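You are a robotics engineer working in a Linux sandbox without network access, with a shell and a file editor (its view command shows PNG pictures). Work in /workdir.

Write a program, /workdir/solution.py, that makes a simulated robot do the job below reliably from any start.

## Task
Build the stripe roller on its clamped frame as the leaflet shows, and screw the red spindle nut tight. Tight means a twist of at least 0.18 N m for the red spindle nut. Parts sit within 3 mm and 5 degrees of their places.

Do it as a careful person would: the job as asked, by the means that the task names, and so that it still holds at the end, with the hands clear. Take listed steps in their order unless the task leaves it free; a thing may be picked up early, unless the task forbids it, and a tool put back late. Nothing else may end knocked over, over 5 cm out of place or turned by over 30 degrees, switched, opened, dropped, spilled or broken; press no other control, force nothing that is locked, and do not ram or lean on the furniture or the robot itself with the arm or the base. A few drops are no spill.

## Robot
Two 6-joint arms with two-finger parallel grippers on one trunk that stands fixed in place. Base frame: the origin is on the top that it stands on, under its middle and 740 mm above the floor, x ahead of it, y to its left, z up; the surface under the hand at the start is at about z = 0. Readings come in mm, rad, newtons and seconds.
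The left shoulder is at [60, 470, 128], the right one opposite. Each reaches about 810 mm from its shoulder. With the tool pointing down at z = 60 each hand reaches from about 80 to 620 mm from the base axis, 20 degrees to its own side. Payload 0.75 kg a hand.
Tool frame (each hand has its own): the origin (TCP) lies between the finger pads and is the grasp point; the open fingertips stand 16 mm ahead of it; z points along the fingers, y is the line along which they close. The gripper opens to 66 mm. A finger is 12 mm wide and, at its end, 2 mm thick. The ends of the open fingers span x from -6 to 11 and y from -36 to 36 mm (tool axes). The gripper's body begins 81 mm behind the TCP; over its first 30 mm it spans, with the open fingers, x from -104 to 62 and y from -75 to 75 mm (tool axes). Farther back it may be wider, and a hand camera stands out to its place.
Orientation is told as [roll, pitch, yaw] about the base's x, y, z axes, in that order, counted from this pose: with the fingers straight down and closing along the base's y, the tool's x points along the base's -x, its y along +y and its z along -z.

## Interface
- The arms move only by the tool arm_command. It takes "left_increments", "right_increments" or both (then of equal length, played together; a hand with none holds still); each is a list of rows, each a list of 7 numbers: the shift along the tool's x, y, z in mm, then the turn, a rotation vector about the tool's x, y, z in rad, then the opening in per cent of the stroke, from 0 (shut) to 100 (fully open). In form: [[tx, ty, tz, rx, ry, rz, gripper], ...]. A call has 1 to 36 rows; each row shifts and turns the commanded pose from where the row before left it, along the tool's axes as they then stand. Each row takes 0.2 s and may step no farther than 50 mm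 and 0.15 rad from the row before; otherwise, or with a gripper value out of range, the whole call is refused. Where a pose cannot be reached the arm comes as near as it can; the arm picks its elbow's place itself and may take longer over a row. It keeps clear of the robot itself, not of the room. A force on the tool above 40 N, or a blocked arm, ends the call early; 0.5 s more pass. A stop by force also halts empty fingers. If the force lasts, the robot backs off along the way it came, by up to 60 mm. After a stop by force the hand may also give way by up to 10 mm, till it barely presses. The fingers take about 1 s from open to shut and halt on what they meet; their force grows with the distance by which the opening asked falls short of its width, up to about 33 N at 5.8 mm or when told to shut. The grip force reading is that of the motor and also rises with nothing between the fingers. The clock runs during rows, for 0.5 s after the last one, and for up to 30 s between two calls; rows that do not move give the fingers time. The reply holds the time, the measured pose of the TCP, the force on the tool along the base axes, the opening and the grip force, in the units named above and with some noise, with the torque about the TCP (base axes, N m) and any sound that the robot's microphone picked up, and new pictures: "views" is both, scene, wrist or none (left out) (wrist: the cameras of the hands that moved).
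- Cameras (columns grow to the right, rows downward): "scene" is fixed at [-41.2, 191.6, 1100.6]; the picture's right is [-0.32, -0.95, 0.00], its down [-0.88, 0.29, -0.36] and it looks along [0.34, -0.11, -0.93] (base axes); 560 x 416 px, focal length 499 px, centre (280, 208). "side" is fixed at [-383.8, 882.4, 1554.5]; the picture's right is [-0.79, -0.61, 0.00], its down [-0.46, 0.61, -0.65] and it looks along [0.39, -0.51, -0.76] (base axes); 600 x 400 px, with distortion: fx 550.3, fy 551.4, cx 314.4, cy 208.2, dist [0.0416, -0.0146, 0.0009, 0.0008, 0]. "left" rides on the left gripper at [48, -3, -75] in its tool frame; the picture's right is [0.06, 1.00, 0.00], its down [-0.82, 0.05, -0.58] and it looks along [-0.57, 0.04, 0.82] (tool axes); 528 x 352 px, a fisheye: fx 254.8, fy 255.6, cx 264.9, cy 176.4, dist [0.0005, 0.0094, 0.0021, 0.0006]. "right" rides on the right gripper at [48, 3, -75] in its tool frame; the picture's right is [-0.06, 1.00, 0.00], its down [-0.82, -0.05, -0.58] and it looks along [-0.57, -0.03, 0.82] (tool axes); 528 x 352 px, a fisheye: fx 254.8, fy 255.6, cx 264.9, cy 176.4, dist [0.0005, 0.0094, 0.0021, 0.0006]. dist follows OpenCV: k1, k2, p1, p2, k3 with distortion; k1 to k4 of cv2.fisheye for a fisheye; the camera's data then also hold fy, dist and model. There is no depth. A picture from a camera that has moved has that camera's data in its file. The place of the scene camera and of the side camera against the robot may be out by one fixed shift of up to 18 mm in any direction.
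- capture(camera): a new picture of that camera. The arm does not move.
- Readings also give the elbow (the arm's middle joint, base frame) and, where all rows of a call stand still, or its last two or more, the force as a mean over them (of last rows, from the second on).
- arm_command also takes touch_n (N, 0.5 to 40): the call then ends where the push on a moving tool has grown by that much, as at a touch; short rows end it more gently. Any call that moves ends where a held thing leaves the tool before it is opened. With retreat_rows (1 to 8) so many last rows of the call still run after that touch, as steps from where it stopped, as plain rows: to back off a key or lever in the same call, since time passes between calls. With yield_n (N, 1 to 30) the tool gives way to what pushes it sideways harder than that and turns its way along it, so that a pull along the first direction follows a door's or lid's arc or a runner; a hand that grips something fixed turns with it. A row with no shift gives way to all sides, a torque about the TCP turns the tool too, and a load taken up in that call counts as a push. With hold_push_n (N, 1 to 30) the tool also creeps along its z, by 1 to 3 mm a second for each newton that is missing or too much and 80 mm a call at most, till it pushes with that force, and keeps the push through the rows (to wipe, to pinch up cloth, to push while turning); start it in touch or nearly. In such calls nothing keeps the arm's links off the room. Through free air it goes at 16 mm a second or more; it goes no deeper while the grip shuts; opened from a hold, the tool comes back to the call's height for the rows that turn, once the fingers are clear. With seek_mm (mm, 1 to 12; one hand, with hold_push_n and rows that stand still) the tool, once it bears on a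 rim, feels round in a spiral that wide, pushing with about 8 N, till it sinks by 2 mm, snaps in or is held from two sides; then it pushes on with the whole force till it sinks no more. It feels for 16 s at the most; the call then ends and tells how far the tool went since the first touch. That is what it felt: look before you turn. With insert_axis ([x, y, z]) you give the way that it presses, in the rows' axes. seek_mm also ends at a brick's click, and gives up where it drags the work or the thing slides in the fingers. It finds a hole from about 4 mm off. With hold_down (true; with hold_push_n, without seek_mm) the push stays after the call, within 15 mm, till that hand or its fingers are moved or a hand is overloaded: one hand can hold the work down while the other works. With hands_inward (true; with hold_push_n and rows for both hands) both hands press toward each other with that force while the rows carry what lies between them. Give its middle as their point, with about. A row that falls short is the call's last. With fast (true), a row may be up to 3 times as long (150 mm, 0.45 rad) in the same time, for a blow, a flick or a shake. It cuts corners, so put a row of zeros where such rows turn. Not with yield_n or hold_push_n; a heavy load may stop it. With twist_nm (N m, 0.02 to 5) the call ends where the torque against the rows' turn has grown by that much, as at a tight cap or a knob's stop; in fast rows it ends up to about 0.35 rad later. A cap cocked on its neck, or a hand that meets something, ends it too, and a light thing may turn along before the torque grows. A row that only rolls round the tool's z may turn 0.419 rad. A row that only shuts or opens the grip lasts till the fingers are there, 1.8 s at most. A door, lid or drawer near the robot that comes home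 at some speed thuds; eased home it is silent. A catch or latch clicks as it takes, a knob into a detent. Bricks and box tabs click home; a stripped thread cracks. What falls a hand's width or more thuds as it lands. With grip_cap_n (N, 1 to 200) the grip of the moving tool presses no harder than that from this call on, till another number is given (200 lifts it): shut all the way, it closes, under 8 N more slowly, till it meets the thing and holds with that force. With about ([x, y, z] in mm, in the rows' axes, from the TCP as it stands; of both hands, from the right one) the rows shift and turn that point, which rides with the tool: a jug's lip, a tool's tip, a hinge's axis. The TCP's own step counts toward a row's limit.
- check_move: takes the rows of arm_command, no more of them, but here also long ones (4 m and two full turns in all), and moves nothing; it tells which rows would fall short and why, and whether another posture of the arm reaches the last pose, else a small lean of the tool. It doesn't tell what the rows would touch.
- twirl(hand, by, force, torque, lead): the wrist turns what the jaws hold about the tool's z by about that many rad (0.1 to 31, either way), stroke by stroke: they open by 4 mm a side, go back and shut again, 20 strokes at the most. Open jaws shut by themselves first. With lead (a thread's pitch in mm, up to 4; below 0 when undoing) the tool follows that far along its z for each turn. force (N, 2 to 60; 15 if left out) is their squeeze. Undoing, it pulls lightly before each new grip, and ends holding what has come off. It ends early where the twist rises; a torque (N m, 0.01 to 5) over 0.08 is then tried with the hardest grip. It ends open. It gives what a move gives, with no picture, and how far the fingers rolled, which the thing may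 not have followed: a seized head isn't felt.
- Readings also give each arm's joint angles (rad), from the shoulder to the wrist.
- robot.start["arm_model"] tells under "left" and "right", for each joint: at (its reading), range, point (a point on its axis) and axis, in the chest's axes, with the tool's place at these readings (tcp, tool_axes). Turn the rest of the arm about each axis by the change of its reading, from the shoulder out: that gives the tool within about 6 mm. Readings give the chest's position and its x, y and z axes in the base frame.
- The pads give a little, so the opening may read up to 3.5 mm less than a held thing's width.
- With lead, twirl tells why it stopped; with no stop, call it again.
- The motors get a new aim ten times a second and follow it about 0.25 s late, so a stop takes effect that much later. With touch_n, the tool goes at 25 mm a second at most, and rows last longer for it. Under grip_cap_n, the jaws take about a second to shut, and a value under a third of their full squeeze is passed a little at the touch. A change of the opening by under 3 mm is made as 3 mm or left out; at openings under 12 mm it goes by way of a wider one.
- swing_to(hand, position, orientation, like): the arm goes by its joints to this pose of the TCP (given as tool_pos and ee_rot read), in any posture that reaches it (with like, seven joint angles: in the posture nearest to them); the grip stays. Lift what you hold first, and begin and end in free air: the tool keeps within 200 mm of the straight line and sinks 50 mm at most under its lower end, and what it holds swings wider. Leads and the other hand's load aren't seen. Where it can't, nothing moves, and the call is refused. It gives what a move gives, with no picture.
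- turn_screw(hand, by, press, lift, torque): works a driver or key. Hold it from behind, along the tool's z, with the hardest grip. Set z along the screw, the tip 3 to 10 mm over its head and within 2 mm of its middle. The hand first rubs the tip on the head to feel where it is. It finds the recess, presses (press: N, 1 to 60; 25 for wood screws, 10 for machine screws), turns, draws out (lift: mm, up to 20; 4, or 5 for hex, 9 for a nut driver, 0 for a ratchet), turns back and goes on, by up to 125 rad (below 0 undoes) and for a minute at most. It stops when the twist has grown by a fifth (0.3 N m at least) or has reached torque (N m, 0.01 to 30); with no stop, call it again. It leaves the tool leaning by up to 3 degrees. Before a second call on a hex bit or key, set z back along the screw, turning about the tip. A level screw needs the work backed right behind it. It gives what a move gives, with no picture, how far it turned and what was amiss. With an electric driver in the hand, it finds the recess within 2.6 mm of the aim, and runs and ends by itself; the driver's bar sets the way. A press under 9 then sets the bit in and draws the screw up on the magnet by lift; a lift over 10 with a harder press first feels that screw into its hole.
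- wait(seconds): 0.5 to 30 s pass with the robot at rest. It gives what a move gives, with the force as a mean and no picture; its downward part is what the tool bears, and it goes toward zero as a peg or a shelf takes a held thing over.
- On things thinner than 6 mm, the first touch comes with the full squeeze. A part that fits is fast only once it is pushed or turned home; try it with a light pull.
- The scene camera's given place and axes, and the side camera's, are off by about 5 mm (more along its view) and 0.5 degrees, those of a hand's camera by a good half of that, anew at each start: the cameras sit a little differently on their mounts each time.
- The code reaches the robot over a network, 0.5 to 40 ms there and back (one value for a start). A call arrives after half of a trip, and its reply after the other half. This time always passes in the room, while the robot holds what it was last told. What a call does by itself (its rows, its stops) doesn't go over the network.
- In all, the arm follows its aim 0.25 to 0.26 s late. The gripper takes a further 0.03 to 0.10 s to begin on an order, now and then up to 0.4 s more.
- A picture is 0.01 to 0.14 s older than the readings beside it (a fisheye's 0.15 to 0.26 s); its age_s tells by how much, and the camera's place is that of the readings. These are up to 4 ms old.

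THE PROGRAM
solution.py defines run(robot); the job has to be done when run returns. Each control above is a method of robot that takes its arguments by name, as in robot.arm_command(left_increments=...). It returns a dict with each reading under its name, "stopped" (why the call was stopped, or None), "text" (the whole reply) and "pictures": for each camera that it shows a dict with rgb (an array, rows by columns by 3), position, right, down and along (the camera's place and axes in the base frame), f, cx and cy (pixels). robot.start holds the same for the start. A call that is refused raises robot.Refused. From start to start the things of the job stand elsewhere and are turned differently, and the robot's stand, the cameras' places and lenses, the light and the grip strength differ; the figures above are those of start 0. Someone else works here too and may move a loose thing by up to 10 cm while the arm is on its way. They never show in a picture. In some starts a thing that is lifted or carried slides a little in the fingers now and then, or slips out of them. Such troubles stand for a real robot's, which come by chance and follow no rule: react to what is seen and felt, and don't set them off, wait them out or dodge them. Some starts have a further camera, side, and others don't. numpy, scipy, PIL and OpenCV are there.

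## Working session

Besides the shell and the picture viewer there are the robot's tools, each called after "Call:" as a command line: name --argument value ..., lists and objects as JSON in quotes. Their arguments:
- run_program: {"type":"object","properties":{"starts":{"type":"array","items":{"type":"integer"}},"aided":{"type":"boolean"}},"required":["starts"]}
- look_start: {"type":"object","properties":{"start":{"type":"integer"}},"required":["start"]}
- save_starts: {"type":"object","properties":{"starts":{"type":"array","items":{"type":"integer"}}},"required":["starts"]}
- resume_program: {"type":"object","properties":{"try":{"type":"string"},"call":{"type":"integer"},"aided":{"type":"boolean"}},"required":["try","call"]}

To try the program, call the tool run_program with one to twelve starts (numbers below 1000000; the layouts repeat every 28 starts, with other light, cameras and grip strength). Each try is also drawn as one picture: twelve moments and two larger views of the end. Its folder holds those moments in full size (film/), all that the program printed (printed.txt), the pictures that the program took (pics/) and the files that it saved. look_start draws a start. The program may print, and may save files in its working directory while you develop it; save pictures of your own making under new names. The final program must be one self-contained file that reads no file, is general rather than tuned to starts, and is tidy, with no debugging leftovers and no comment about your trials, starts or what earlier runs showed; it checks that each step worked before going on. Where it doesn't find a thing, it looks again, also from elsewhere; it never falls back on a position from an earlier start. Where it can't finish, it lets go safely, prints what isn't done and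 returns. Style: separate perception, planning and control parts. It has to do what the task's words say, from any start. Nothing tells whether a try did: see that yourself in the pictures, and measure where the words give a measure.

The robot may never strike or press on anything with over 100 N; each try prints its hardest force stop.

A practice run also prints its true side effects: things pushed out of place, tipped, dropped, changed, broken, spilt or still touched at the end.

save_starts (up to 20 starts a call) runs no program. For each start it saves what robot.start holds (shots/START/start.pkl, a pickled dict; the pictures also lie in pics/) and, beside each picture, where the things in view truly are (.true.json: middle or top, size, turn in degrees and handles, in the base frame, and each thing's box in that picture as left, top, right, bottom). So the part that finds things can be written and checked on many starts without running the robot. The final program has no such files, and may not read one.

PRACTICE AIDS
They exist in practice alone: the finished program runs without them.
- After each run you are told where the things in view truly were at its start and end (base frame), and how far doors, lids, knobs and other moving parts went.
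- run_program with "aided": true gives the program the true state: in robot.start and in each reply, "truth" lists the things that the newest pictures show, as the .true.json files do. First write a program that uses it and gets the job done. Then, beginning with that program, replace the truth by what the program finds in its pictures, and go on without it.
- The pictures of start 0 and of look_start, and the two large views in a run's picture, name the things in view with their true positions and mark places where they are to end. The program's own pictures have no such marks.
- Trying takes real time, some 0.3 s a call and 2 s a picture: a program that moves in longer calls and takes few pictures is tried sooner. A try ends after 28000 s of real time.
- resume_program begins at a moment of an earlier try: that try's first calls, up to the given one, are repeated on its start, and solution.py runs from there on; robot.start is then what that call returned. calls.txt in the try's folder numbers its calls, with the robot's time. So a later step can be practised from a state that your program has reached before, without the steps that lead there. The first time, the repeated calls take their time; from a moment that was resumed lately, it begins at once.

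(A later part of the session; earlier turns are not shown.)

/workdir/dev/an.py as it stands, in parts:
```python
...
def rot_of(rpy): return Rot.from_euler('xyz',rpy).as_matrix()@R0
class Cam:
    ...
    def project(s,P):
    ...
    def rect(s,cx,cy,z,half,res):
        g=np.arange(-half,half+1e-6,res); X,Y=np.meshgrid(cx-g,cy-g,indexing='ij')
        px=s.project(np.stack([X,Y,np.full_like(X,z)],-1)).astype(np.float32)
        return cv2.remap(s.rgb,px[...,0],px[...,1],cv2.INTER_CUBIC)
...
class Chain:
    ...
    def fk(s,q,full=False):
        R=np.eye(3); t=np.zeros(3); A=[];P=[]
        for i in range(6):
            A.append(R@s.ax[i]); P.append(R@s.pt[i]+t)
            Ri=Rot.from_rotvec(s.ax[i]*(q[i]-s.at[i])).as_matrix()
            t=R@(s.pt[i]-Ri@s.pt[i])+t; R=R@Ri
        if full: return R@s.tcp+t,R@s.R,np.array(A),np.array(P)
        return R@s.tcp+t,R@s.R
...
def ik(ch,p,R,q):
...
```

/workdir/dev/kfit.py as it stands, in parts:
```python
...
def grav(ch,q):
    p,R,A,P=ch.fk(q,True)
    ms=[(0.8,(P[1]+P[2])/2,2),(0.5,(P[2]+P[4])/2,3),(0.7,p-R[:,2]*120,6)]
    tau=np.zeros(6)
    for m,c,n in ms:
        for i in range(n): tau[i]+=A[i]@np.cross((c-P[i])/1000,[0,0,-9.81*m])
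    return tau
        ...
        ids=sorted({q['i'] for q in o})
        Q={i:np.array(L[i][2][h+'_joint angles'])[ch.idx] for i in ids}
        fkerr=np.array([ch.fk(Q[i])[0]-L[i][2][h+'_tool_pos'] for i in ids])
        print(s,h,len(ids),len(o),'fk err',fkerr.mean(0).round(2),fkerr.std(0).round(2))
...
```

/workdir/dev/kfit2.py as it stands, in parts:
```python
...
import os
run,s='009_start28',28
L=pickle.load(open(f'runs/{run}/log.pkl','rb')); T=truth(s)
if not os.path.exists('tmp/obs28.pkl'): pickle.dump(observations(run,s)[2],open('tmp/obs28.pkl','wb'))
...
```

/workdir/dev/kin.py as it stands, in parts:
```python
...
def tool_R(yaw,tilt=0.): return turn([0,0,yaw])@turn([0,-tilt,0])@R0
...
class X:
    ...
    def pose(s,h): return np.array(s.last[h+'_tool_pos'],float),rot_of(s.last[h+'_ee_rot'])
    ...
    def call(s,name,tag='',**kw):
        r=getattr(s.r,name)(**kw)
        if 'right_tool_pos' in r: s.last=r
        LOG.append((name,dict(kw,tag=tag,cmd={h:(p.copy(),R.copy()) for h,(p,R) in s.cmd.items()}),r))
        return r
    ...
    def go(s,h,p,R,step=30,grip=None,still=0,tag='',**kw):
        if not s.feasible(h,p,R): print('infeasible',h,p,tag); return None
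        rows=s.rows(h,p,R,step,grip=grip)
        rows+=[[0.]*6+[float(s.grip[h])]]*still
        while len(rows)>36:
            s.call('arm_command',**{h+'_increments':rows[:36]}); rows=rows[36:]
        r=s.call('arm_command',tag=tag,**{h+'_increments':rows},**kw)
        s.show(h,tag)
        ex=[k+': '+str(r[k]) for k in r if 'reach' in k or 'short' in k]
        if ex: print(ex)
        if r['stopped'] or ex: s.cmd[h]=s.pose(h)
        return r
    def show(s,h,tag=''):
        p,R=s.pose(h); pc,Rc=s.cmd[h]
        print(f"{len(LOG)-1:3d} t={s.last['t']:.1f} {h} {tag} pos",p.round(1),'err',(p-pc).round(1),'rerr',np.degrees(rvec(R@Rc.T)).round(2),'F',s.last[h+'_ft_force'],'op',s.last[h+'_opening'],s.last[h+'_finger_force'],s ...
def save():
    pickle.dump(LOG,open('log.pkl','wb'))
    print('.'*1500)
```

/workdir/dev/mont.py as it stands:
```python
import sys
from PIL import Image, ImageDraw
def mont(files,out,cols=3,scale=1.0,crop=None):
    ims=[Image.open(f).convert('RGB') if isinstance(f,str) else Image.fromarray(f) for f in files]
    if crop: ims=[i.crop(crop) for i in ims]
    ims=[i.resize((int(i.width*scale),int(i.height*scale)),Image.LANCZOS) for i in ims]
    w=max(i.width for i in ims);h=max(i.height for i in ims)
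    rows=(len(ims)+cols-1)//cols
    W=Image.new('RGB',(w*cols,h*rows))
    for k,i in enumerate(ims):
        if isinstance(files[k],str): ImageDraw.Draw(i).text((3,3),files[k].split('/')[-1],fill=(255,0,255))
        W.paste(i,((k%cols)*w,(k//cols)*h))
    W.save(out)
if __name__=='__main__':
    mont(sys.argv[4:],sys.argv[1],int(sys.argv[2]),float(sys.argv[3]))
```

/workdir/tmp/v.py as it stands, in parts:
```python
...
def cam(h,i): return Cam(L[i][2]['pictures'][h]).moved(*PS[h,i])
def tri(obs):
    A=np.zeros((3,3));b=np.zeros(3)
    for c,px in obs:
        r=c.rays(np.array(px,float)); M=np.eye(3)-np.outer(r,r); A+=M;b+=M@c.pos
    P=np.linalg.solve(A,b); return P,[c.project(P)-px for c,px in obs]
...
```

View /workdir/tmp/a.png

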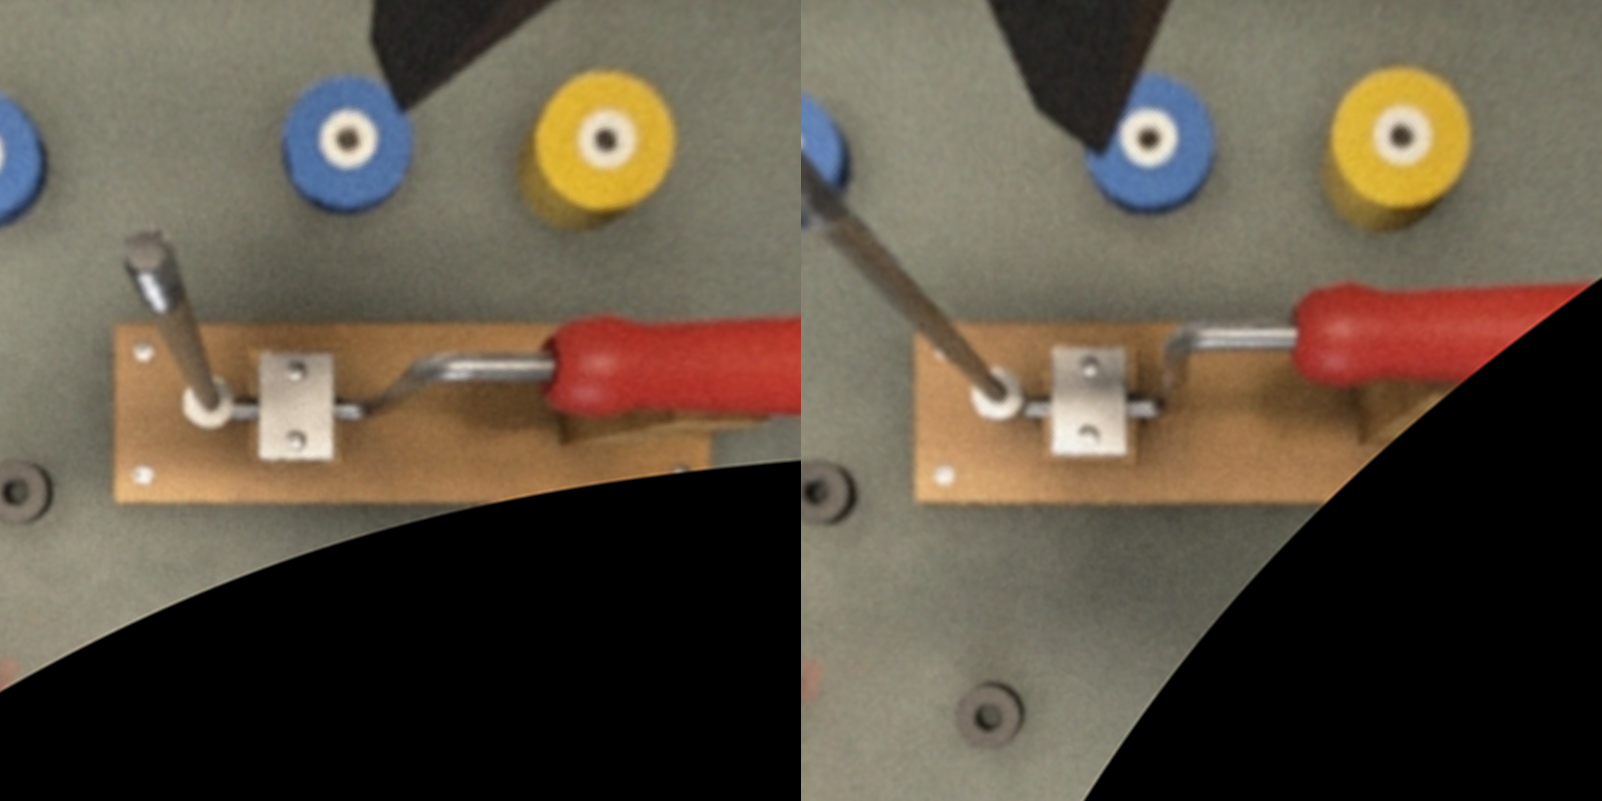

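```bash
cd /workdir; cat >> tmp/v.py <<'E'
print()
r57=cam('right',57)
def pr(c,u,v): return c.project(np.array([490-.4*v,-40-.4*u,12.]))
for n,a,b in [('collar',(207,403),(996,393)),('screw1',(143,475),(944,475)),('corner',(115,502),(916,502)),('corner2',(114,324),(915,324)),('plate screw',(297,371),(1090,365)),('plate screw2',(296,440),(1089,433)),('handle end',(553,366),(1296,337)),('bend',(425,366),(1185,337))]:
    print(n,tri([(r69,pr(r69,*a)),(r57,pr(r57,b[0]-801,b[1]))]))
ims=[cam('right',i).rect(325,-230,12,160,0.6) for i in (2,5,9,12,17,18)]
mont(ims,'tmp/a.png',3,1)
E
python3 tmp/v.py | tail -8
```

```text
collar (array([ 324.8, -125.1,   43.8]), [array([-0.4,  0.3]), array([ 0.4, -0.1])])
screw1 (array([300. , -97.2,  12. ]), [array([-0., -0.]), array([0., 0.])])
corner (array([289.2, -86. ,  12. ]), [array([-0., -0.]), array([0., 0.])])
corner2 (array([360.4, -85.6,  12. ]), [array([-0., -0.]), array([0., 0.])])
plate screw (array([ 338. , -157.7,   33.1]), [array([-0.2,  0.1]), array([ 0.2, -0.1])])
plate screw2 (array([ 312.4, -157.4,   34.1]), [array([-0.3,  0.2]), array([ 0.3, -0.1])])
handle end (array([ 324.8, -221.9,  109.8]), [array([ 0.3, -0.3]), array([-0.3,  0.1])])
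bend (array([ 328.7, -191.6,   94.4]), [array([-0.7,  0.6]), array([ 0.8, -0.2])])
```

View /workdir/tmp/a.png

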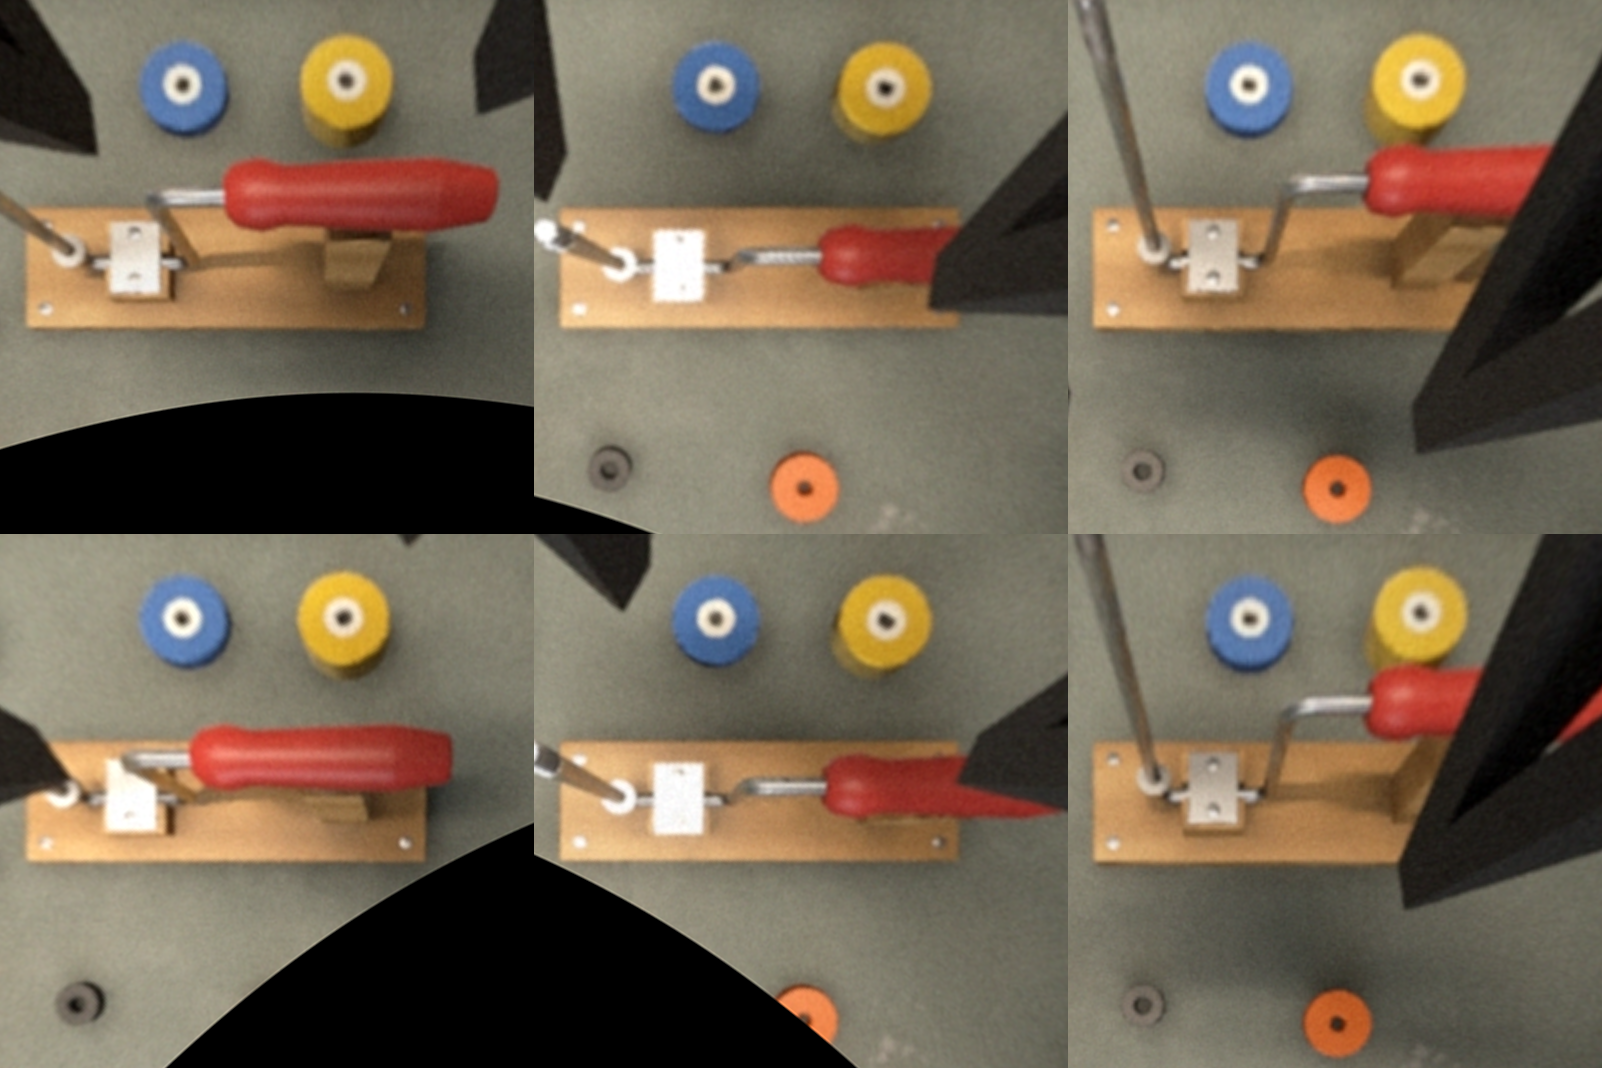

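```bash
cd /workdir; cat > tmp/v.py <<'E'
import sys; sys.path.insert(0,'dev')
from an import *
from kfit import grav
np.set_printoptions(suppress=True,precision=2,linewidth=200)
import matplotlib; matplotlib.use('Agg'); import matplotlib.pyplot as plt
fig,ax=plt.subplots(2,3,figsize=(15,8)); ax=ax.ravel()
for run,mk in (('009_start28','o'),('005_start0','x'),('005_start12','+'),('005_start25','^')):
  L=pickle.load(open(f'runs/{run}/log.pkl','rb'))
  for h in ('right',):
    ch=Chain(L[0][2],h)
    if mk=='o': print(ch.range.T); print(ch.fk(np.zeros(6),True)); print(L[0][2].keys()); print(L[5][2]['text'])
    prev=None
    for i,l in enumerate(L):
        if h+'_tool_pos' not in l[2] or 'cmd' not in l[1]: continue
        q=ik(ch,np.array(l[2][h+'_tool_pos']),rot_of(l[2][h+'_ee_rot']),np.array(l[2][h+'_joint angles'])[ch.idx])
        qc=ik(ch,*l[1]['cmd'][h],q)
        if prev is not None and h+'_increments' in l[1]:
            g=grav(ch,q)
            for j in range(6):
                d=q[j]-prev[j]
                if abs(d)>0.0015 and abs(q[j]-qc[j])<.05:
                    ax[j].plot(g[j] if j in(1,2,4) else np.log10(abs(d)),1000*(q[j]-qc[j]),mk,color=('r' if d>0 else 'b') if abs(d)>.03 else ('orange' if d>0 else 'c'),ms=4)
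        prev=q
for j in range(6): ax[j].grid(); ax[j].set_title(str(j))
plt.tight_layout(); plt.savefig('tmp/a.png',dpi=90)
E
python3 tmp/v.py
```

```text
Traceback (most recent call last):
  File "/workdir/tmp/v.py", line 5, in <module>
    import matplotlib; matplotlib.use('Agg'); import matplotlib.pyplot as plt
    ^^^^^^^^^^^^^^^^^
ModuleNotFoundError: No module named 'matplotlib'
```

View /workdir/tmp/a.png

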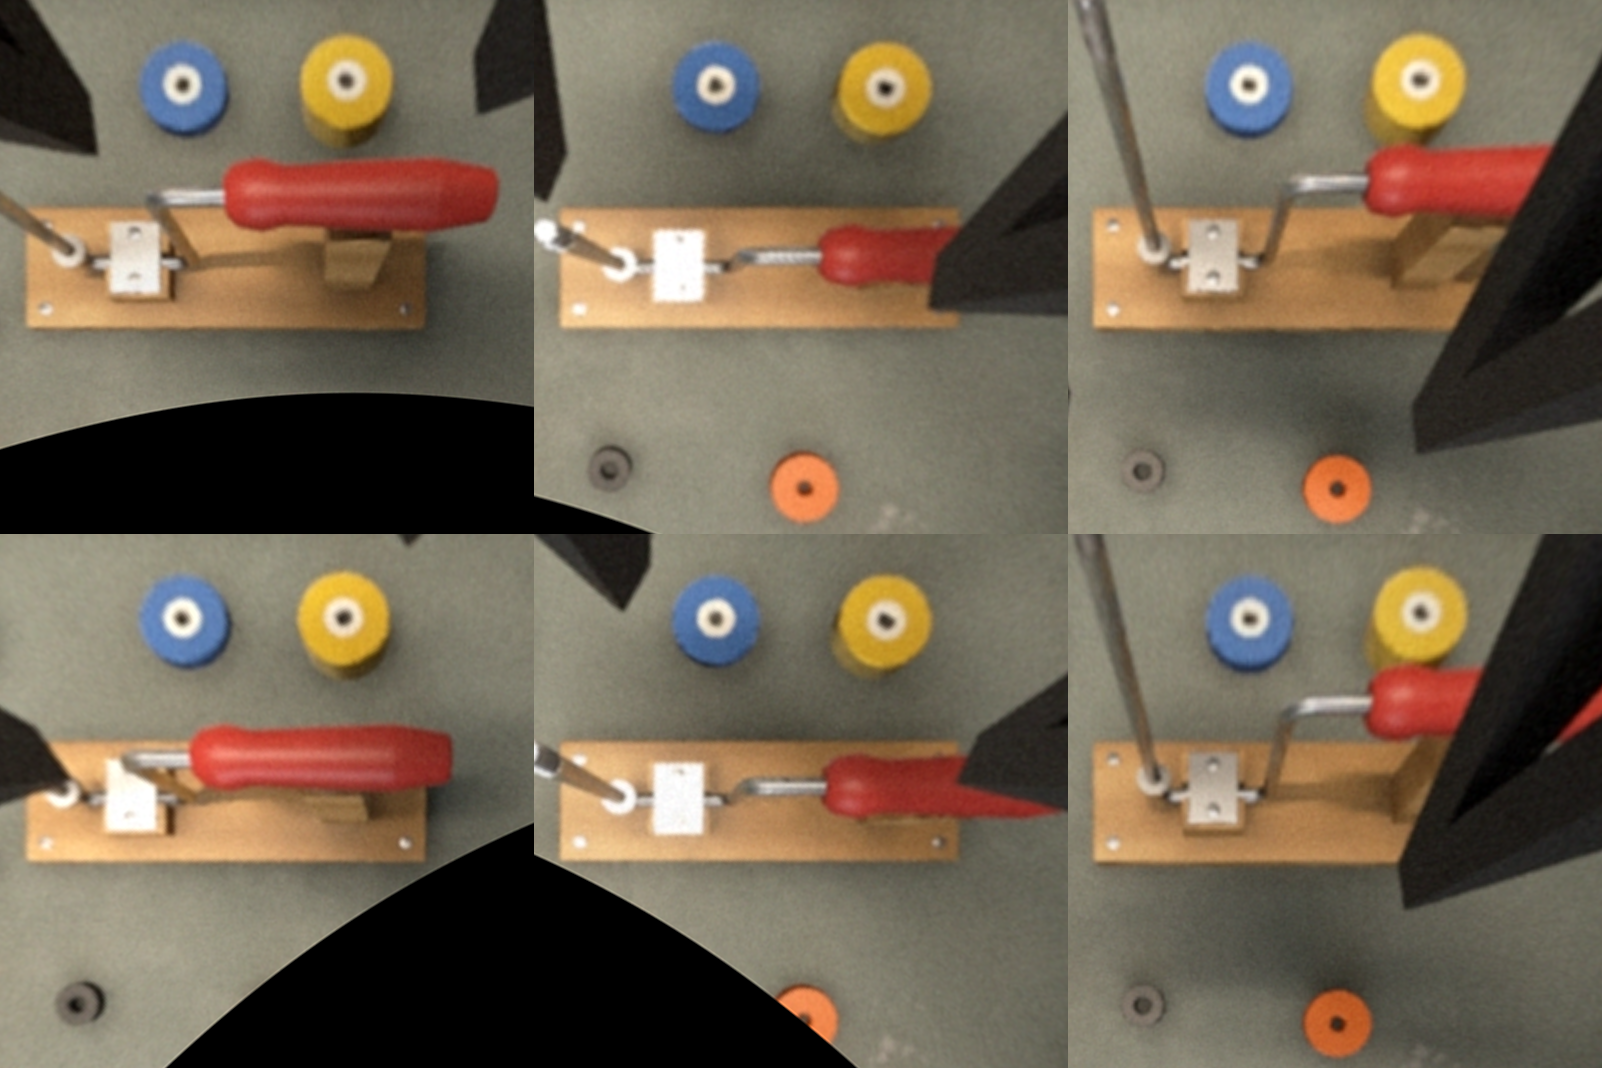

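```bash
cd /workdir; cat > dev/plot.py <<'E'
import numpy as np, cv2
def scatter(pts,title='',w=420,h=300):
    """pts: list of (x,y,colour)"""
    im=np.full((h,w,3),255,np.uint8)
    if not pts: return im
    P=np.array([p[:2] for p in pts],float); lo=P.min(0); hi=P.max(0); sp=np.maximum(hi-lo,1e-6); lo=lo-.05*sp; hi=hi+.05*sp
    f=lambda x,y:(int(35+(x-lo[0])/(hi[0]-lo[0])*(w-40)),int(h-18-(y-lo[1])/(hi[1]-lo[1])*(h-22)))
    for a in (0,1):
        st=10**np.floor(np.log10(sp[a]/4)); st*=[k for k in (1,2,5,10) if sp[a]/(st*k)<9][0]
        for v in np.arange(np.ceil(lo[a]/st)*st,hi[a],st):
            p,q=(f(v,lo[1]),f(v,hi[1])) if a==0 else (f(lo[0],v),f(hi[0],v))
            cv2.line(im,p,q,(220,220,220),1); cv2.putText(im,'%g'%round(v,6),(p[0]-8,h-4) if a==0 else (0,p[1]+4),0,.35,(0,0,0),1)
    for x,y,c in pts: cv2.circle(im,f(x,y),2,c,-1)
    cv2.putText(im,title,(45,14),0,.5,(0,0,0),1)
    return im
E
cat > tmp/v.py <<'E'
import sys; sys.path.insert(0,'dev')
from an import *
from kfit import grav
from plot import scatter
from mont import mont
np.set_printoptions(suppress=True,precision=2,linewidth=200)
pts=[[] for _ in range(6)]
for run,mk in (('009_start28','o'),('005_start0','x'),('005_start12','+'),('005_start25','^')):
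  L=pickle.load(open(f'runs/{run}/log.pkl','rb'))
  for h in ('right',):
    ch=Chain(L[0][2],h)
    if mk=='o': print(ch.range.T); print(ch.fk(np.zeros(6),True)); print(L[0][2].keys()); print(L[5][2]['text'])
    prev=None
    for i,l in enumerate(L):
        if h+'_tool_pos' not in l[2] or 'cmd' not in l[1]: continue
        q=ik(ch,np.array(l[2][h+'_tool_pos']),rot_of(l[2][h+'_ee_rot']),np.array(l[2][h+'_joint angles'])[ch.idx])
        qc=ik(ch,*l[1]['cmd'][h],q)
        if prev is not None and h+'_increments' in l[1]:
            g=grav(ch,q)
            for j in range(6):
                d=q[j]-prev[j]
                if abs(d)>0.0015 and abs(q[j]-qc[j])<.05:
                    pts[j].append((g[j] if j in(1,2,4) else np.log10(abs(d)),1000*(q[j]-qc[j]),((255,0,0) if d>0 else (0,0,255)) if mk=='o' else ((255,160,0) if d>0 else (0,200,200))))
        prev=q
mont([scatter(p,str(j)) for j,p in enumerate(pts)],'tmp/a.png',3)
E
python3 tmp/v.py
```

```text
[[-3.05 -1.82  0.03 -3.05 -1.83 -3.05]
 [ 3.05  1.22  3.11  3.05  2.2   3.05]]
(array([ 119.45, -469.95,  927.79]), array([[ 1., -0., -0.],
       [ 0.,  1.,  0.],
       [ 0., -0.,  1.]]), array([[ 0.,  0.,  1.],
       [-0.,  1.,  0.],
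       [-0.,  1.,  0.],
       [ 0., -0.,  1.],
       [ 0.,  1.,  0.],
       [-0.,  0.,  1.]]), array([[  60.  , -470.  ,   80.  ],
       [  60.  , -470.  ,  128.  ],
       [ 119.52, -470.  ,  428.08],
       [ 119.56, -469.99,  628.14],
       [ 119.56, -470.01,  728.07],
       [ 119.57, -470.02,  832.78]]))
dict_keys(['stopped', 'text', 't', 'left_tool_pos', 'left_ee_rot', 'left_ft_force', 'left_wrist_torque', 'left_opening', 'left_finger_force', 'left_joint angles', 'left_elbow', 'right_tool_pos', 'right_ee_rot', 'right_ft_force', 'right_wrist_torque', 'right_opening', 'right_finger_force', 'right_joint angles', 'right_elbow', 'chest position', 'chest axes', 'pictures', 'arm_model'])
t: 12.8
left_tool_pos: [300.8, 470.2, 324.6]
left_ee_rot: [0.002, 0.012, 0.0]
left_ft_force: [-0.1, 0.0, 0.7]
left_mean force: [0.1, -0.21, 0.39]
left_wrist_torque: [0.0, 0.02, 0.0]
left_opening: 66.1
left_finger_force: 0.0
left_joint angles: [0.0, -0.333, 0.0, 1.588, -0.002, 1.901, 0.0]
left_elbow: [18.1, 469.8, 431.0]
right_tool_pos: [325.7, -178.6, 280.6]
right_ee_rot: [-0.01, 0.302, -0.26]
right_ft_force: [-5.0, -4.9, -3.8]
right_mean force: [-5.39, -4.58, -3.86]
right_wrist_torque: [-0.12, 0.02, 0.03]
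right_opening: 66.1
right_finger_force: 0.1
right_joint angles: [0.71, 0.26, 0.0, 1.08, 0.264, 1.972, 1.051]
right_elbow: [162.0, -382.1, 403.1]
right joints allow a turn about the tool's z of: [1.92, -4.014]
chest position: [-0.0, -0.1, 128.0]
chest axes: [[1.0, 0.0, 0.0], [0.0, 1.0, 0.0], [0.0, 0.0, 1.0]]
```

View /workdir/tmp/a.png

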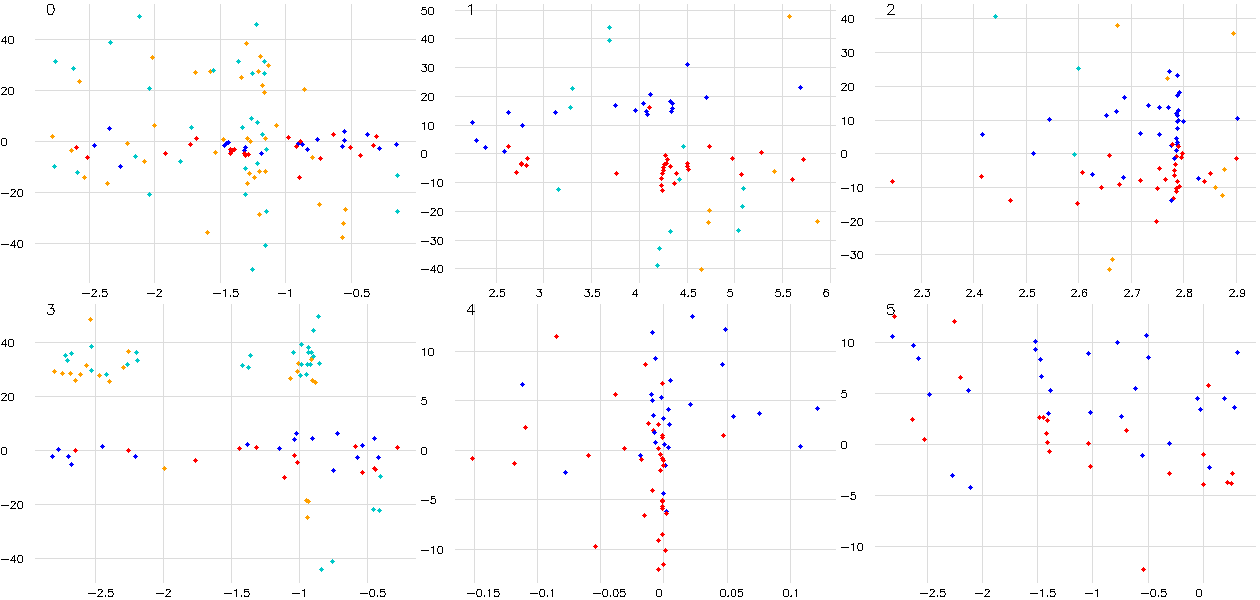

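```bash
cd /workdir; cat dev/e3.py; cat > tmp/v.py <<'E'
import sys; sys.path.insert(0,'dev')
from an import *
np.set_printoptions(suppress=True,precision=1,linewidth=200)
L=pickle.load(open(f'runs/009_start28/log.pkl','rb')); h='right'
ch=Chain(L[0][2],h); prev=None
for i,l in enumerate(L):
    if h+'_tool_pos' not in l[2] or 'cmd' not in l[1]: continue
    q=ik(ch,np.array(l[2][h+'_tool_pos']),rot_of(l[2][h+'_ee_rot']),np.array(l[2][h+'_joint angles'])[ch.idx])
    qc=ik(ch,*l[1]['cmd'][h],q)
    if prev is not None and h+'_increments' in l[1] and (i>=20): print(i,len(l[1][h+'_increments']),'dq',(1000*(q-prev)).round().astype(int),'e',(1000*(q-qc)),'pos e',np.array(l[2][h+'_tool_pos'])-l[1]['cmd'][h][0])
    prev=q
E
python3 tmp/v.py
```

```text
def run(robot):
    x=X(robot); h='right'
    rng=np.random.default_rng(2)
    try:
        def pose(h,p,dyaw=0,tilt=0):
            sh=np.array([60,470 if h=='left' else -470])
            return tool_R(np.arctan2(p[1]-sh[1],p[0]-sh[0])+np.radians(dyaw),np.radians(tilt))
        n=0
        while n<20:
            p=[rng.uniform(160,340),rng.uniform(-300,-40),rng.uniform(235,300)]
            R=pose(h,p,rng.uniform(-80,80),rng.uniform(-22,22))
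            if x.feasible(h,p,R): x.go(h,p,R,views='wrist',still=2); n+=1
        c=np.array([290,-150,240.]); R=pose(h,c,0,0)
        x.go(h,c,R,views='wrist',still=2)
        for d in ([12,-10,0],[-12,10,0],[10,12,0],[-10,-12,0],[0,0,20],[0,0,-12])*2:
            x.go(h,c+d,R); x.go(h,c,R,views='wrist',still=2)
        for ax in np.vstack([np.eye(3),-np.eye(3)]):
            x.go(h,c,R@turn(ax*0.1)); x.go(h,c,R,views='wrist',still=2)
        # close-ups of parts
        x.go(h,[190,-230,240],pose(h,[190,-230]))
        for p in ([192,-232],[202,-114],[212,-18]):
            for z in (90,50): x.go(h,[*p,z],pose(h,p),views='wrist',still=2)
            x.go(h,[*p,90],pose(h,p))
        x.go(h,[212,-100,240],pose(h,[212,-100]))
        x.go(h,[330,-125,235],tool_R(0.42),views='both',still=2)
        x.go('left',[280,200,300],tool_R(-0.9))
        x.go('left',[260,100,260],tool_R(-1.1,0.7),views='wrist',still=2)
        x.go('left',[290,0,230],tool_R(-1.15,0.8),views='wrist',still=2)
        x.go('left',[305,-40,200],tool_R(-1.15,0.8),views='wrist',still=2)
        x.go('left',[305,-60,170],tool_R(-1.15,0.8),views='both',still=2)
        x.go('left',[260,100,260],tool_R(-1.1,0.9),views='wrist',still=2)
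        x.go(h,[330,-125,235],tool_R(0.42+1.57)); x.call('capture',camera='left'); x.call('capture',camera='side'); x.call('capture',camera='scene')
        x.go(h,[300,-300,280],tool_R(0.6))
        n=0
        x.go('left',[260,120,200],tool_R(-1.1,0.2))
        while n<14:
            p=[rng.uniform(200,400),rng.uniform(20,180),rng.uniform(110,260)]
            R=pose('left',p,rng.uniform(-60,60),rng.uniform(-15,25))
            if x.feasible('left',p,R): x.go('left',p,R,views='wrist',still=2); n+=1
    finally:
        save()
20 6 dq [-514   88   -9  256  -51 -946] e [-2.5 -6.5 10.4  1.4  0.4  3.5] pos e [-2.  -2.  -1.4]
21 7 dq [ 373  354 -391  -41  238  202] e [-5.4 -0.5  3.3  2.  -0.8  1.4] pos e [ 1.1 -1.4 -0.8]
22 1 dq [-38   1  -1   0   0 -34] e [-4.   3.2 -1.2  1.9  0.1  6.7] pos e [ 1.3 -0.3 -0.9]
23 3 dq [41 -1  1 -1  0 36] e [-3.  -0.6  3.5  1.  -0.9  2.6] pos e [ 0.5 -1.  -0.8]
24 1 dq [38  4 -7  0  4 38] e [-4.6 -2.   2.7  1.1  1.3  1.1] pos e [ 0.8 -1.7  0. ]
25 3 dq [-35   0   0   1  -1 -30] e [-0.7  3.2 -3.5  2.   2.3 10. ] pos e [ 0.2  0.5 -0.2]
26 1 dq [ -3  48 -59   0  11  -7] e [-1.5 -4.4 12.   2.  -5.6  5.3] pos e [-0.7 -1.3 -1.8]
27 3 dq [  0 -35  58   0  -8   0] e [-4.6 15.9 -5.   2.   5.   2.2] pos e [ 2.1  0.5 -4.8]
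28 1 dq [ -1 -49  65   0 -17  -1] e [ -8.2  20.6 -10.1   2.    3.5  -1.5] pos e [ 4.2  1.2 -4.8]
29 3 dq [  1  28 -47  -1   7   1] e [-4.3 -5.6 12.7  1.  -5.1  2.4] pos e [ 0.1 -2.4 -1.6]
30 1 dq [ -5  10 -76   0  66  -5] e [-9.8 -3.3 13.8  1.  -8.5 -3. ] pos e [ 2.4 -2.9 -2.8]
31 3 dq [  1   1  55   0 -58   0] e [-9.2  5.  -8.3  1.   3.3 -2.6] pos e [ 3.6 -0.9  0.5]
32 1 dq [  3   0  41   0 -39   3] e [-6.2  7.3 -9.6  1.   5.3  0.4] pos e [ 2.7 -0.1  0. ]
33 3 dq [ -1   1 -32   0  36  -1] e [-6.9  5.9  0.9  1.   0.2 -0.2] pos e [ 2.3 -1.1 -2.6]
34 1 dq [-34  -1   2   1  -1 -30] e [-1.4  8.  -0.8  1.8 -0.1  9.3] pos e [ 0.8  0.7 -2.9]
35 3 dq [38  0 -1  0  1 33] e [-3.1  5.1  1.6  2.   0.3  2.6] pos e [ 0.8 -0.3 -2.5]
36 1 dq [39  0 -4 -2  4 39] e [-3.3 -0.1  4.5  0.3  2.6  2.3] pos e [ 0.3 -1.8 -1.3]
37 3 dq [-36   0   0   0   0 -33] e [-0.3  4.8 -2.   0.1  4.2  8.4] pos e [ 0.1  0.  -1.3]
38 1 dq [ -1  47 -74   0  22  -3] e [ 1.8 -3.5 -1.3  0.   6.7  8.4] pos e [-1.5 -0.8  1.8]
39 3 dq [  0 -35  63   0 -14   0] e [ -0.9  17.5 -13.4   0.1  11.9   5.8] pos e [ 1.4  1.4 -2.9]
40 1 dq [  0 -58  72   0 -18   0] e [ -3.6  13.8 -11.1   0.1   9.3   3. ] pos e [ 2.1  0.6 -1.9]
41 3 dq [ -1  33 -51   0   8  -1] e [-1.9 -6.9  7.4  0.   1.5  4.7] pos e [-0.8 -2.4  0.5]
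42 1 dq [  0   2 -60   0  56   0] e [ -1.9 -12.8  24.4   0.  -11.5   4.7] pos e [-1.3 -3.1 -2.2]
43 3 dq [  0   2  55   0 -59   0] e [-1.6 -3.8  2.3 -0.  -1.5  5. ] pos e [ 0.2 -0.8  0.8]
44 1 dq [ -1   0  39   0 -39  -1] e [-2.9 -1.4 -1.1 -0.   0.6  3.7] pos e [ 0.9 -0.7  0.9]
45 3 dq [ -1  -1 -18   0  28  -1] e [ -4.2  -4.2  23.2   0.  -12.    2.4] pos e [ 0.  -2.8 -5.3]
46 1 dq [ 49   0  -5 -94   5  41] e [-5.5 -5.6 17.3  6.2 -9.1 -0.6] pos e [-0.3 -2.2 -3.1]
47 3 dq [-48   1  -9  92   2 -40] e [-3.5 -2.8 10.  -2.  -5.2  3. ] pos e [ 0.8 -1.9 -1.9]
48 1 dq [  0  69 -89   0 117   0] e [-3.4 -5.5 14.2 -1.7 -9.7  2.9] pos e [ 0.7 -1.9 -2. ]
49 3 dq [   0  -48   72    0 -106    0] e [-3.3 17.7 -6.3 -1.9  5.6  3.2] pos e [ 2.5  0.6 -5.1]
50 1 dq [ 0 -3  3  1 -5 95] e [-3.7 14.6 -3.3 -0.8  0.8 -2.1] pos e [ 2.5  0.7 -4.8]
51 3 dq [  0  -1   1   1   0 -95] e [-3.5 13.9 -2.3  0.   0.4  3.1] pos e [ 2.2  0.7 -4.8]
52 1 dq [-49   1  -1  96   4 -41] e [-2.3 13.  -4.8 -4.5  2.   5.3] pos e [ 2.6  0.4 -3.8]
53 3 dq [ 48   0   0 -92  -2  39] e [-4.7 14.3 -3.1  4.   1.9  0.1] pos e [ 1.9  0.8 -4.7]
54 1 dq [   3  -69   87   -6 -116    2] e [-2.2 14.6 -8.3 -2.2  8.7  2.5] pos e [ 1.9  0.4 -3.3]
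55 3 dq [  0  44 -66   1 104  -1] e [ -2.5 -11.1  18.2  -1.  -10.1   1.1] pos e [-0.5 -2.7 -1.1]
56 1 dq [  1   6  -7  -2   8 -92] e [-1.5 -4.6 11.4 -2.4 -2.   8.9] pos e [-0.4 -2.4 -1.6]
57 3 dq [ 0  0 -2  1  2 91] e [-1.4 -4.3  9.7 -2.  -0.4  0.1] pos e [-0.5 -2.3 -1.2]
58 5 dq [ 128 -397  440    0  -52    6] e [ 0.2  2.1  0.1 -2.  -6.2  6.5] pos e [ 1.   1.1 -0.6]
59 8 dq [  -1  118  393    0 -514    6] e [  9.6   2.7 -13.8  -2.4   4.1  12.1] pos e [-0.1  4.4  2.9]
60 4 dq [  -4   76   76    2 -154   -2] e [ 5.1 -3.3 -8.3 -0.1  2.6 10.5] pos e [0.2 3.2 2.9]
61 2 dq [ -1 -64 -57  -2 146   0] e [ 4.6 14.4  5.7 -2.1 -4.1 11. ] pos e [-1.6 -1.1 -5.4]
62 6 dq [ 120  315 -410   -1   78    2] e [-2.1 -8.6 10.2 -3.3 -1.5 12.5] pos e [ 0.3 -3.   0.5]
63 4 dq [   1   60   45    0 -115   -1] e [ -1.1 -10.4  -6.6  -3.6   7.   12. ] pos e [1.6 1.2 5.7]
64 2 dq [ -1 -33 -55   1 119  -2] e [-1.9 18.3  0.1 -3.1  2.7  9.6] pos e [ 0.7 -1.7 -7. ]
65 6 dq [  52  266 -432    0  147   -1] e [-5.  -8.9 16.8 -3.1 -5.8  8.2] pos e [ 1.8 -4.  -0.6]
66 4 dq [   1   52   44   -1 -104   -3] e [-4.1 -1.8 -5.5 -4.3  0.3  4.9] pos e [3.2 0.8 2.4]
67 2 dq [ -1 -19 -49   1 104  -1] e [-4.7 23.3 11.3 -3.  -6.6  3.6] pos e [  1.7  -3.7 -14.3]
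68 6 dq [ -66 -316  -47   -2  361   -8] e [ -4.8  31.3 -14.   -5.1   8.7  -4.2] pos e [ 4.3  2.7 -8.4]
69 9 dq [-271  107 -163    5   30  488] e [-1.8 -1.5  2.6 -0.  -1.1 -2.8] pos e [ 0.4 -0.8 -0.1]
76 14 dq [    0     0     8    -1    -8 -1564] e [-4.5  1.5  2.8  0.  -4.3  4.5] pos e [ 1.9 -0.8 -1.5]
80 12 dq [-282 -475  436    1   35 1101] e [ 3.8 10.  -7.6 -0.1 -6.4  5.8] pos e [ 2.6  3.2 -0.7]
```

```bash
cd /workdir; cat > tmp/v.py <<'E'
import sys; sys.path.insert(0,'dev')
from an import *
np.set_printoptions(suppress=True,precision=1,linewidth=200)
L=pickle.load(open(f'runs/009_start28/log.pkl','rb'))
for i in list(range(0,70,6)): print(i,L[i][2]['left_tool_pos'],L[i][2]['left_joint angles'],L[i][2]['left_ft_force'])
for i in range(80,96,2): print(i,L[i][2]['right_tool_pos'],L[i][2]['right_joint angles'],L[i][2]['right_ft_force'])
h='right';ch=Chain(L[0][2],h)
for i in range(21,46):
    l=L[i]; q=ik(ch,np.array(l[2][h+'_tool_pos']),rot_of(l[2][h+'_ee_rot']),np.array(l[2][h+'_joint angles'])[ch.idx]); qc=ik(ch,*l[1]['cmd'][h],q)
    p,R,A,P=ch.fk(q,True); J=np.vstack([np.cross(A,p-P).T/1000,A.T])
    tau=J.T@np.r_[l[2]['right_ft_force'],l[2]['right_wrist_torque']]
    print(i,l[2]['t'],l[2]['right_joint angles'],'e',1000*(q-qc),'tau*10',10*tau)
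E
python3 tmp/v.py
```

```text
0 [300.6, 470.3, 324.7] [0.0, -0.333, 0.0, 1.587, -0.002, 1.901, 0.0] [0.8, -0.3, 0.3]
6 [300.8, 470.3, 324.5] [0.0, -0.333, 0.0, 1.588, -0.002, 1.901, 0.0] [-0.6, 0.3, 0.7]
12 [300.9, 470.3, 324.5] [0.0, -0.333, 0.0, 1.588, -0.002, 1.899, 0.0] [0.8, -0.2, 0.6]
18 [300.9, 470.3, 324.5] [0.0, -0.333, 0.0, 1.588, -0.002, 1.899, 0.0] [0.6, 0.8, -0.6]
24 [300.9, 470.3, 324.5] [0.0, -0.333, 0.0, 1.588, -0.002, 1.899, 0.0] [0.4, -0.1, 0.1]
30 [300.9, 470.3, 324.5] [0.0, -0.333, 0.0, 1.588, -0.002, 1.899, 0.0] [-0.4, -0.2, 0.2]
36 [300.9, 470.3, 324.5] [0.0, -0.333, 0.0, 1.588, -0.002, 1.899, 0.0] [0.1, 0.5, 1.0]
42 [300.9, 470.3, 324.5] [0.0, -0.333, 0.0, 1.588, -0.002, 1.899, 0.0] [0.1, 0.1, -0.3]
48 [300.9, 470.3, 324.5] [0.0, -0.333, 0.0, 1.588, -0.002, 1.899, 0.0] [0.0, 0.3, -0.1]
54 [300.9, 470.3, 324.5] [0.0, -0.333, 0.0, 1.588, -0.002, 1.899, 0.0] [0.7, 0.1, 0.2]
60 [300.9, 470.3, 324.5] [0.0, -0.333, 0.0, 1.588, -0.002, 1.899, 0.0] [0.3, 0.5, 0.2]
66 [300.9, 470.3, 324.5] [0.0, -0.333, 0.0, 1.588, -0.002, 1.899, 0.0] [0.2, 0.2, 0.4]
80 [302.6, -296.8, 279.3] [0.62, -0.192, 0.0, 1.611, 0.0, 1.719, 0.021] [4.4, 3.0, 2.6]
82 [302.2, -297.3, 278.5] [0.62, -0.194, 0.0, 1.616, 0.0, 1.721, 0.021] [4.8, 3.0, 2.4]
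84 [301.2, -297.7, 278.3] [0.62, -0.195, 0.0, 1.618, 0.0, 1.721, 0.021] [3.5, 2.9, 2.2]
86 [300.8, -298.1, 278.3] [0.618, -0.197, 0.0, 1.62, 0.002, 1.721, 0.021] [2.4, 2.7, 0.6]
88 [300.6, -298.6, 278.5] [0.618, -0.199, 0.0, 1.621, 0.002, 1.723, 0.021] [1.7, 1.1, 1.0]
90 [300.4, -298.8, 278.6] [0.618, -0.199, 0.0, 1.621, 0.002, 1.723, 0.021] [1.8, 2.1, 0.6]
92 [300.3, -298.9, 278.8] [0.618, -0.201, 0.0, 1.621, 0.002, 1.723, 0.021] [0.6, 1.3, -0.7]
94 [300.2, -299.0, 279.0] [0.618, -0.201, 0.0, 1.621, 0.002, 1.723, 0.021] [1.0, 0.8, 1.2]
21 57.0 [0.942, 0.119, 0.0, 1.386, 0.002, 1.639, 0.0] e [-5.4 -0.5  3.3  2.  -0.8  1.4] tau*10 [-0.5  8.  26.3 -0.1 13.5 -0.5]
22 57.8 [0.904, 0.119, 0.0, 1.386, 0.002, 1.641, -0.035] e [-4.   3.2 -1.2  1.9  0.1  6.7] tau*10 [ 2.4  2.5 15.6  1.8  9.4 -0.2]
23 58.9 [0.944, 0.119, 0.0, 1.384, 0.002, 1.641, 0.002] e [-3.  -0.6  3.5  1.  -0.9  2.6] tau*10 [-1.8  3.5 15.5 -0.7  8.1 -0.4]
24 59.7 [0.983, 0.122, 0.0, 1.379, 0.002, 1.644, 0.04] e [-4.6 -2.   2.7  1.1  1.3  1.1] tau*10 [-1.7  6.  22.7 -0.2 12.  -0.4]
25 60.8 [0.948, 0.122, 0.0, 1.377, 0.002, 1.644, 0.009] e [-0.7  3.2 -3.5  2.   2.3 10. ] tau*10 [-1.  -5.7 -3.7  0.5  0.8  0.5]
26 61.5 [0.944, 0.171, 0.0, 1.319, 0.002, 1.655, 0.003] e [-1.5 -4.4 12.   2.  -5.6  5.3] tau*10 [-0.8  6.4 26.6  0.2 15.6  0.1]
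27 62.7 [0.944, 0.136, 0.0, 1.377, 0.002, 1.646, 0.002] e [-4.6 15.9 -5.   2.   5.   2.2] tau*10 [  3.1  -0.  -25.9   2.  -17.8  -0.1]
28 63.4 [0.942, 0.086, 0.0, 1.442, 0.002, 1.628, 0.002] e [ -8.2  20.6 -10.1   2.    3.5  -1.5] tau*10 [ -4.1  -3.8 -25.8  -1.6 -15.3  -0.3]
29 64.5 [0.944, 0.113, 0.0, 1.395, 0.002, 1.635, 0.002] e [-4.3 -5.6 12.7  1.  -5.1  2.4] tau*10 [-0.1  5.4 24.4  0.  13.3 -0. ]
30 65.3 [0.937, 0.124, 0.0, 1.319, 0.002, 1.702, -0.003] e [-9.8 -3.3 13.8  1.  -8.5 -3. ] tau*10 [ 0.9  9.6 25.7  0.8 13.   0.1]
31 66.4 [0.937, 0.124, 0.0, 1.374, 0.002, 1.644, -0.003] e [-9.2  5.  -8.3  1.   3.3 -2.6] tau*10 [  1.1  -5.1 -13.9   0.8  -5.8  -0.2]
32 67.2 [0.941, 0.124, 0.0, 1.415, 0.002, 1.606, 0.0] e [-6.2  7.3 -9.6  1.   5.3  0.4] tau*10 [ -2.3  -5.5 -17.1  -0.8  -8.   -0.3]
33 68.3 [0.941, 0.124, 0.0, 1.384, 0.002, 1.641, 0.0] e [-6.9  5.9  0.9  1.   0.2 -0.2] tau*10 [ 0.7  8.8 19.7  0.4  7.8 -0. ]
34 69.0 [0.908, 0.124, 0.0, 1.384, 0.0, 1.641, -0.031] e [-1.4  8.  -0.8  1.8 -0.1  9.3] tau*10 [ 2.7  3.3 -0.9  1.5 -2.6 -0.2]
35 70.2 [0.946, 0.124, 0.0, 1.382, 0.002, 1.641, 0.002] e [-3.1  5.1  1.6  2.   0.3  2.6] tau*10 [ 0.1  5.9 13.5  0.3  6.1 -0.4]
36 70.9 [0.983, 0.124, 0.0, 1.379, 0.002, 1.646, 0.04] e [-3.3 -0.1  4.5  0.3  2.6  2.3] tau*10 [-1.7  8.3 21.9 -0.6 10.  -0.2]
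37 72.0 [0.948, 0.124, 0.0, 1.379, 0.002, 1.646, 0.007] e [-0.3  4.8 -2.   0.1  4.2  8.4] tau*10 [ 0.7  6.3  5.7  1.  -0.8  0.2]
38 72.8 [0.946, 0.171, 0.0, 1.306, 0.0, 1.667, 0.005] e [ 1.8 -3.5 -1.3  0.   6.7  8.4] tau*10 [ 0.5  8.2 25.9  0.4 14.1  0.1]
39 73.9 [0.946, 0.136, 0.0, 1.37, 0.0, 1.653, 0.005] e [ -0.9  17.5 -13.4   0.1  11.9   5.8] tau*10 [  1.    0.3 -25.4   0.7 -17.5   0.2]
40 74.7 [0.946, 0.08, 0.0, 1.44, 0.0, 1.635, 0.005] e [ -3.6  13.8 -11.1   0.1   9.3   3. ] tau*10 [ -0.6   0.5 -23.4  -0.3 -15.8   0.2]
41 75.8 [0.946, 0.112, 0.0, 1.389, 0.0, 1.642, 0.003] e [-1.9 -6.9  7.4  0.   1.5  4.7] tau*10 [ 1.5  7.1 28.9  1.  16.1 -0. ]
42 76.5 [0.946, 0.115, 0.0, 1.326, 0.0, 1.702, 0.003] e [ -1.9 -12.8  24.4   0.  -11.5   4.7] tau*10 [-3.4  4.4 23.3 -1.3 13.5  0.5]
43 77.7 [0.946, 0.115, 0.0, 1.384, 0.0, 1.641, 0.003] e [-1.6 -3.8  2.3 -0.  -1.5  5. ] tau*10 [  0.2  -9.7 -14.1   0.9  -3.3   0.3]
44 78.4 [0.944, 0.115, 0.0, 1.422, 0.0, 1.602, 0.002] e [-2.9 -1.4 -1.1 -0.   0.6  3.7] tau*10 [ -0.1  -7.8 -15.7  -0.   -5.6  -0.1]
45 79.5 [0.944, 0.115, 0.0, 1.403, 0.0, 1.63, 0.002] e [ -4.2  -4.2  23.2   0.  -12.    2.4] tau*10 [-0.6 10.  21.3 -0.   8.7 -0. ]
```

```bash
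cd /workdir; cat > dev/e4.py <<'E'
def run(robot):
    import signal
    try: signal.alarm(1200)
    except Exception as e: print('no alarm',e)
    x=X(robot); h='right'
    rng=np.random.default_rng(2)
    try:
        c=np.array([220,-110,235.]); R=tool_R(1.15)
        x.go(h,c+[0,0,40],R,tag='go')
        x.go(h,c,R,step=10,still=2,tag='A')
        for i in range(8): x.call('wait',seconds=3); x.show(h,'wait')
        for i in range(8): x.go(h,c,R,still=3,tag='zero')
        for i in range(12): x.go(h,c+rng.normal(0,0.01,3),R,still=3,tag='tiny')
        for i in range(8): x.go(h,c+[0.5*i,0,0],R,still=3,tag='xstep')
        for i in range(8): x.go(h,c+[3.5-0.5*i,0,0],R,still=3,tag='xback')
        for k in range(4):
            x.go(h,c+[20,-10,30],R,tag='away')
            x.go(h,c+[0,0,20],R,tag='over')
            x.go(h,c,R,step=2,still=3,tag='down')
            for i in range(4):
                e=c-x.pose(h)[0]; e[2]=0
                x.go(h,x.cmd[h][0]+e,R,still=3,tag='fix'); print('    left',(c-x.pose(h)[0]).round(1))
            for i in range(5):
                x.go(h,x.cmd[h][0]+[0,0,-5],R,step=1.5,tag='sink'); print('    left',(c-x.pose(h)[0]).round(1))
    finally:
        save()
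E
cat dev/kin.py dev/e4.py > solution.py
```

```text
(no output)
```

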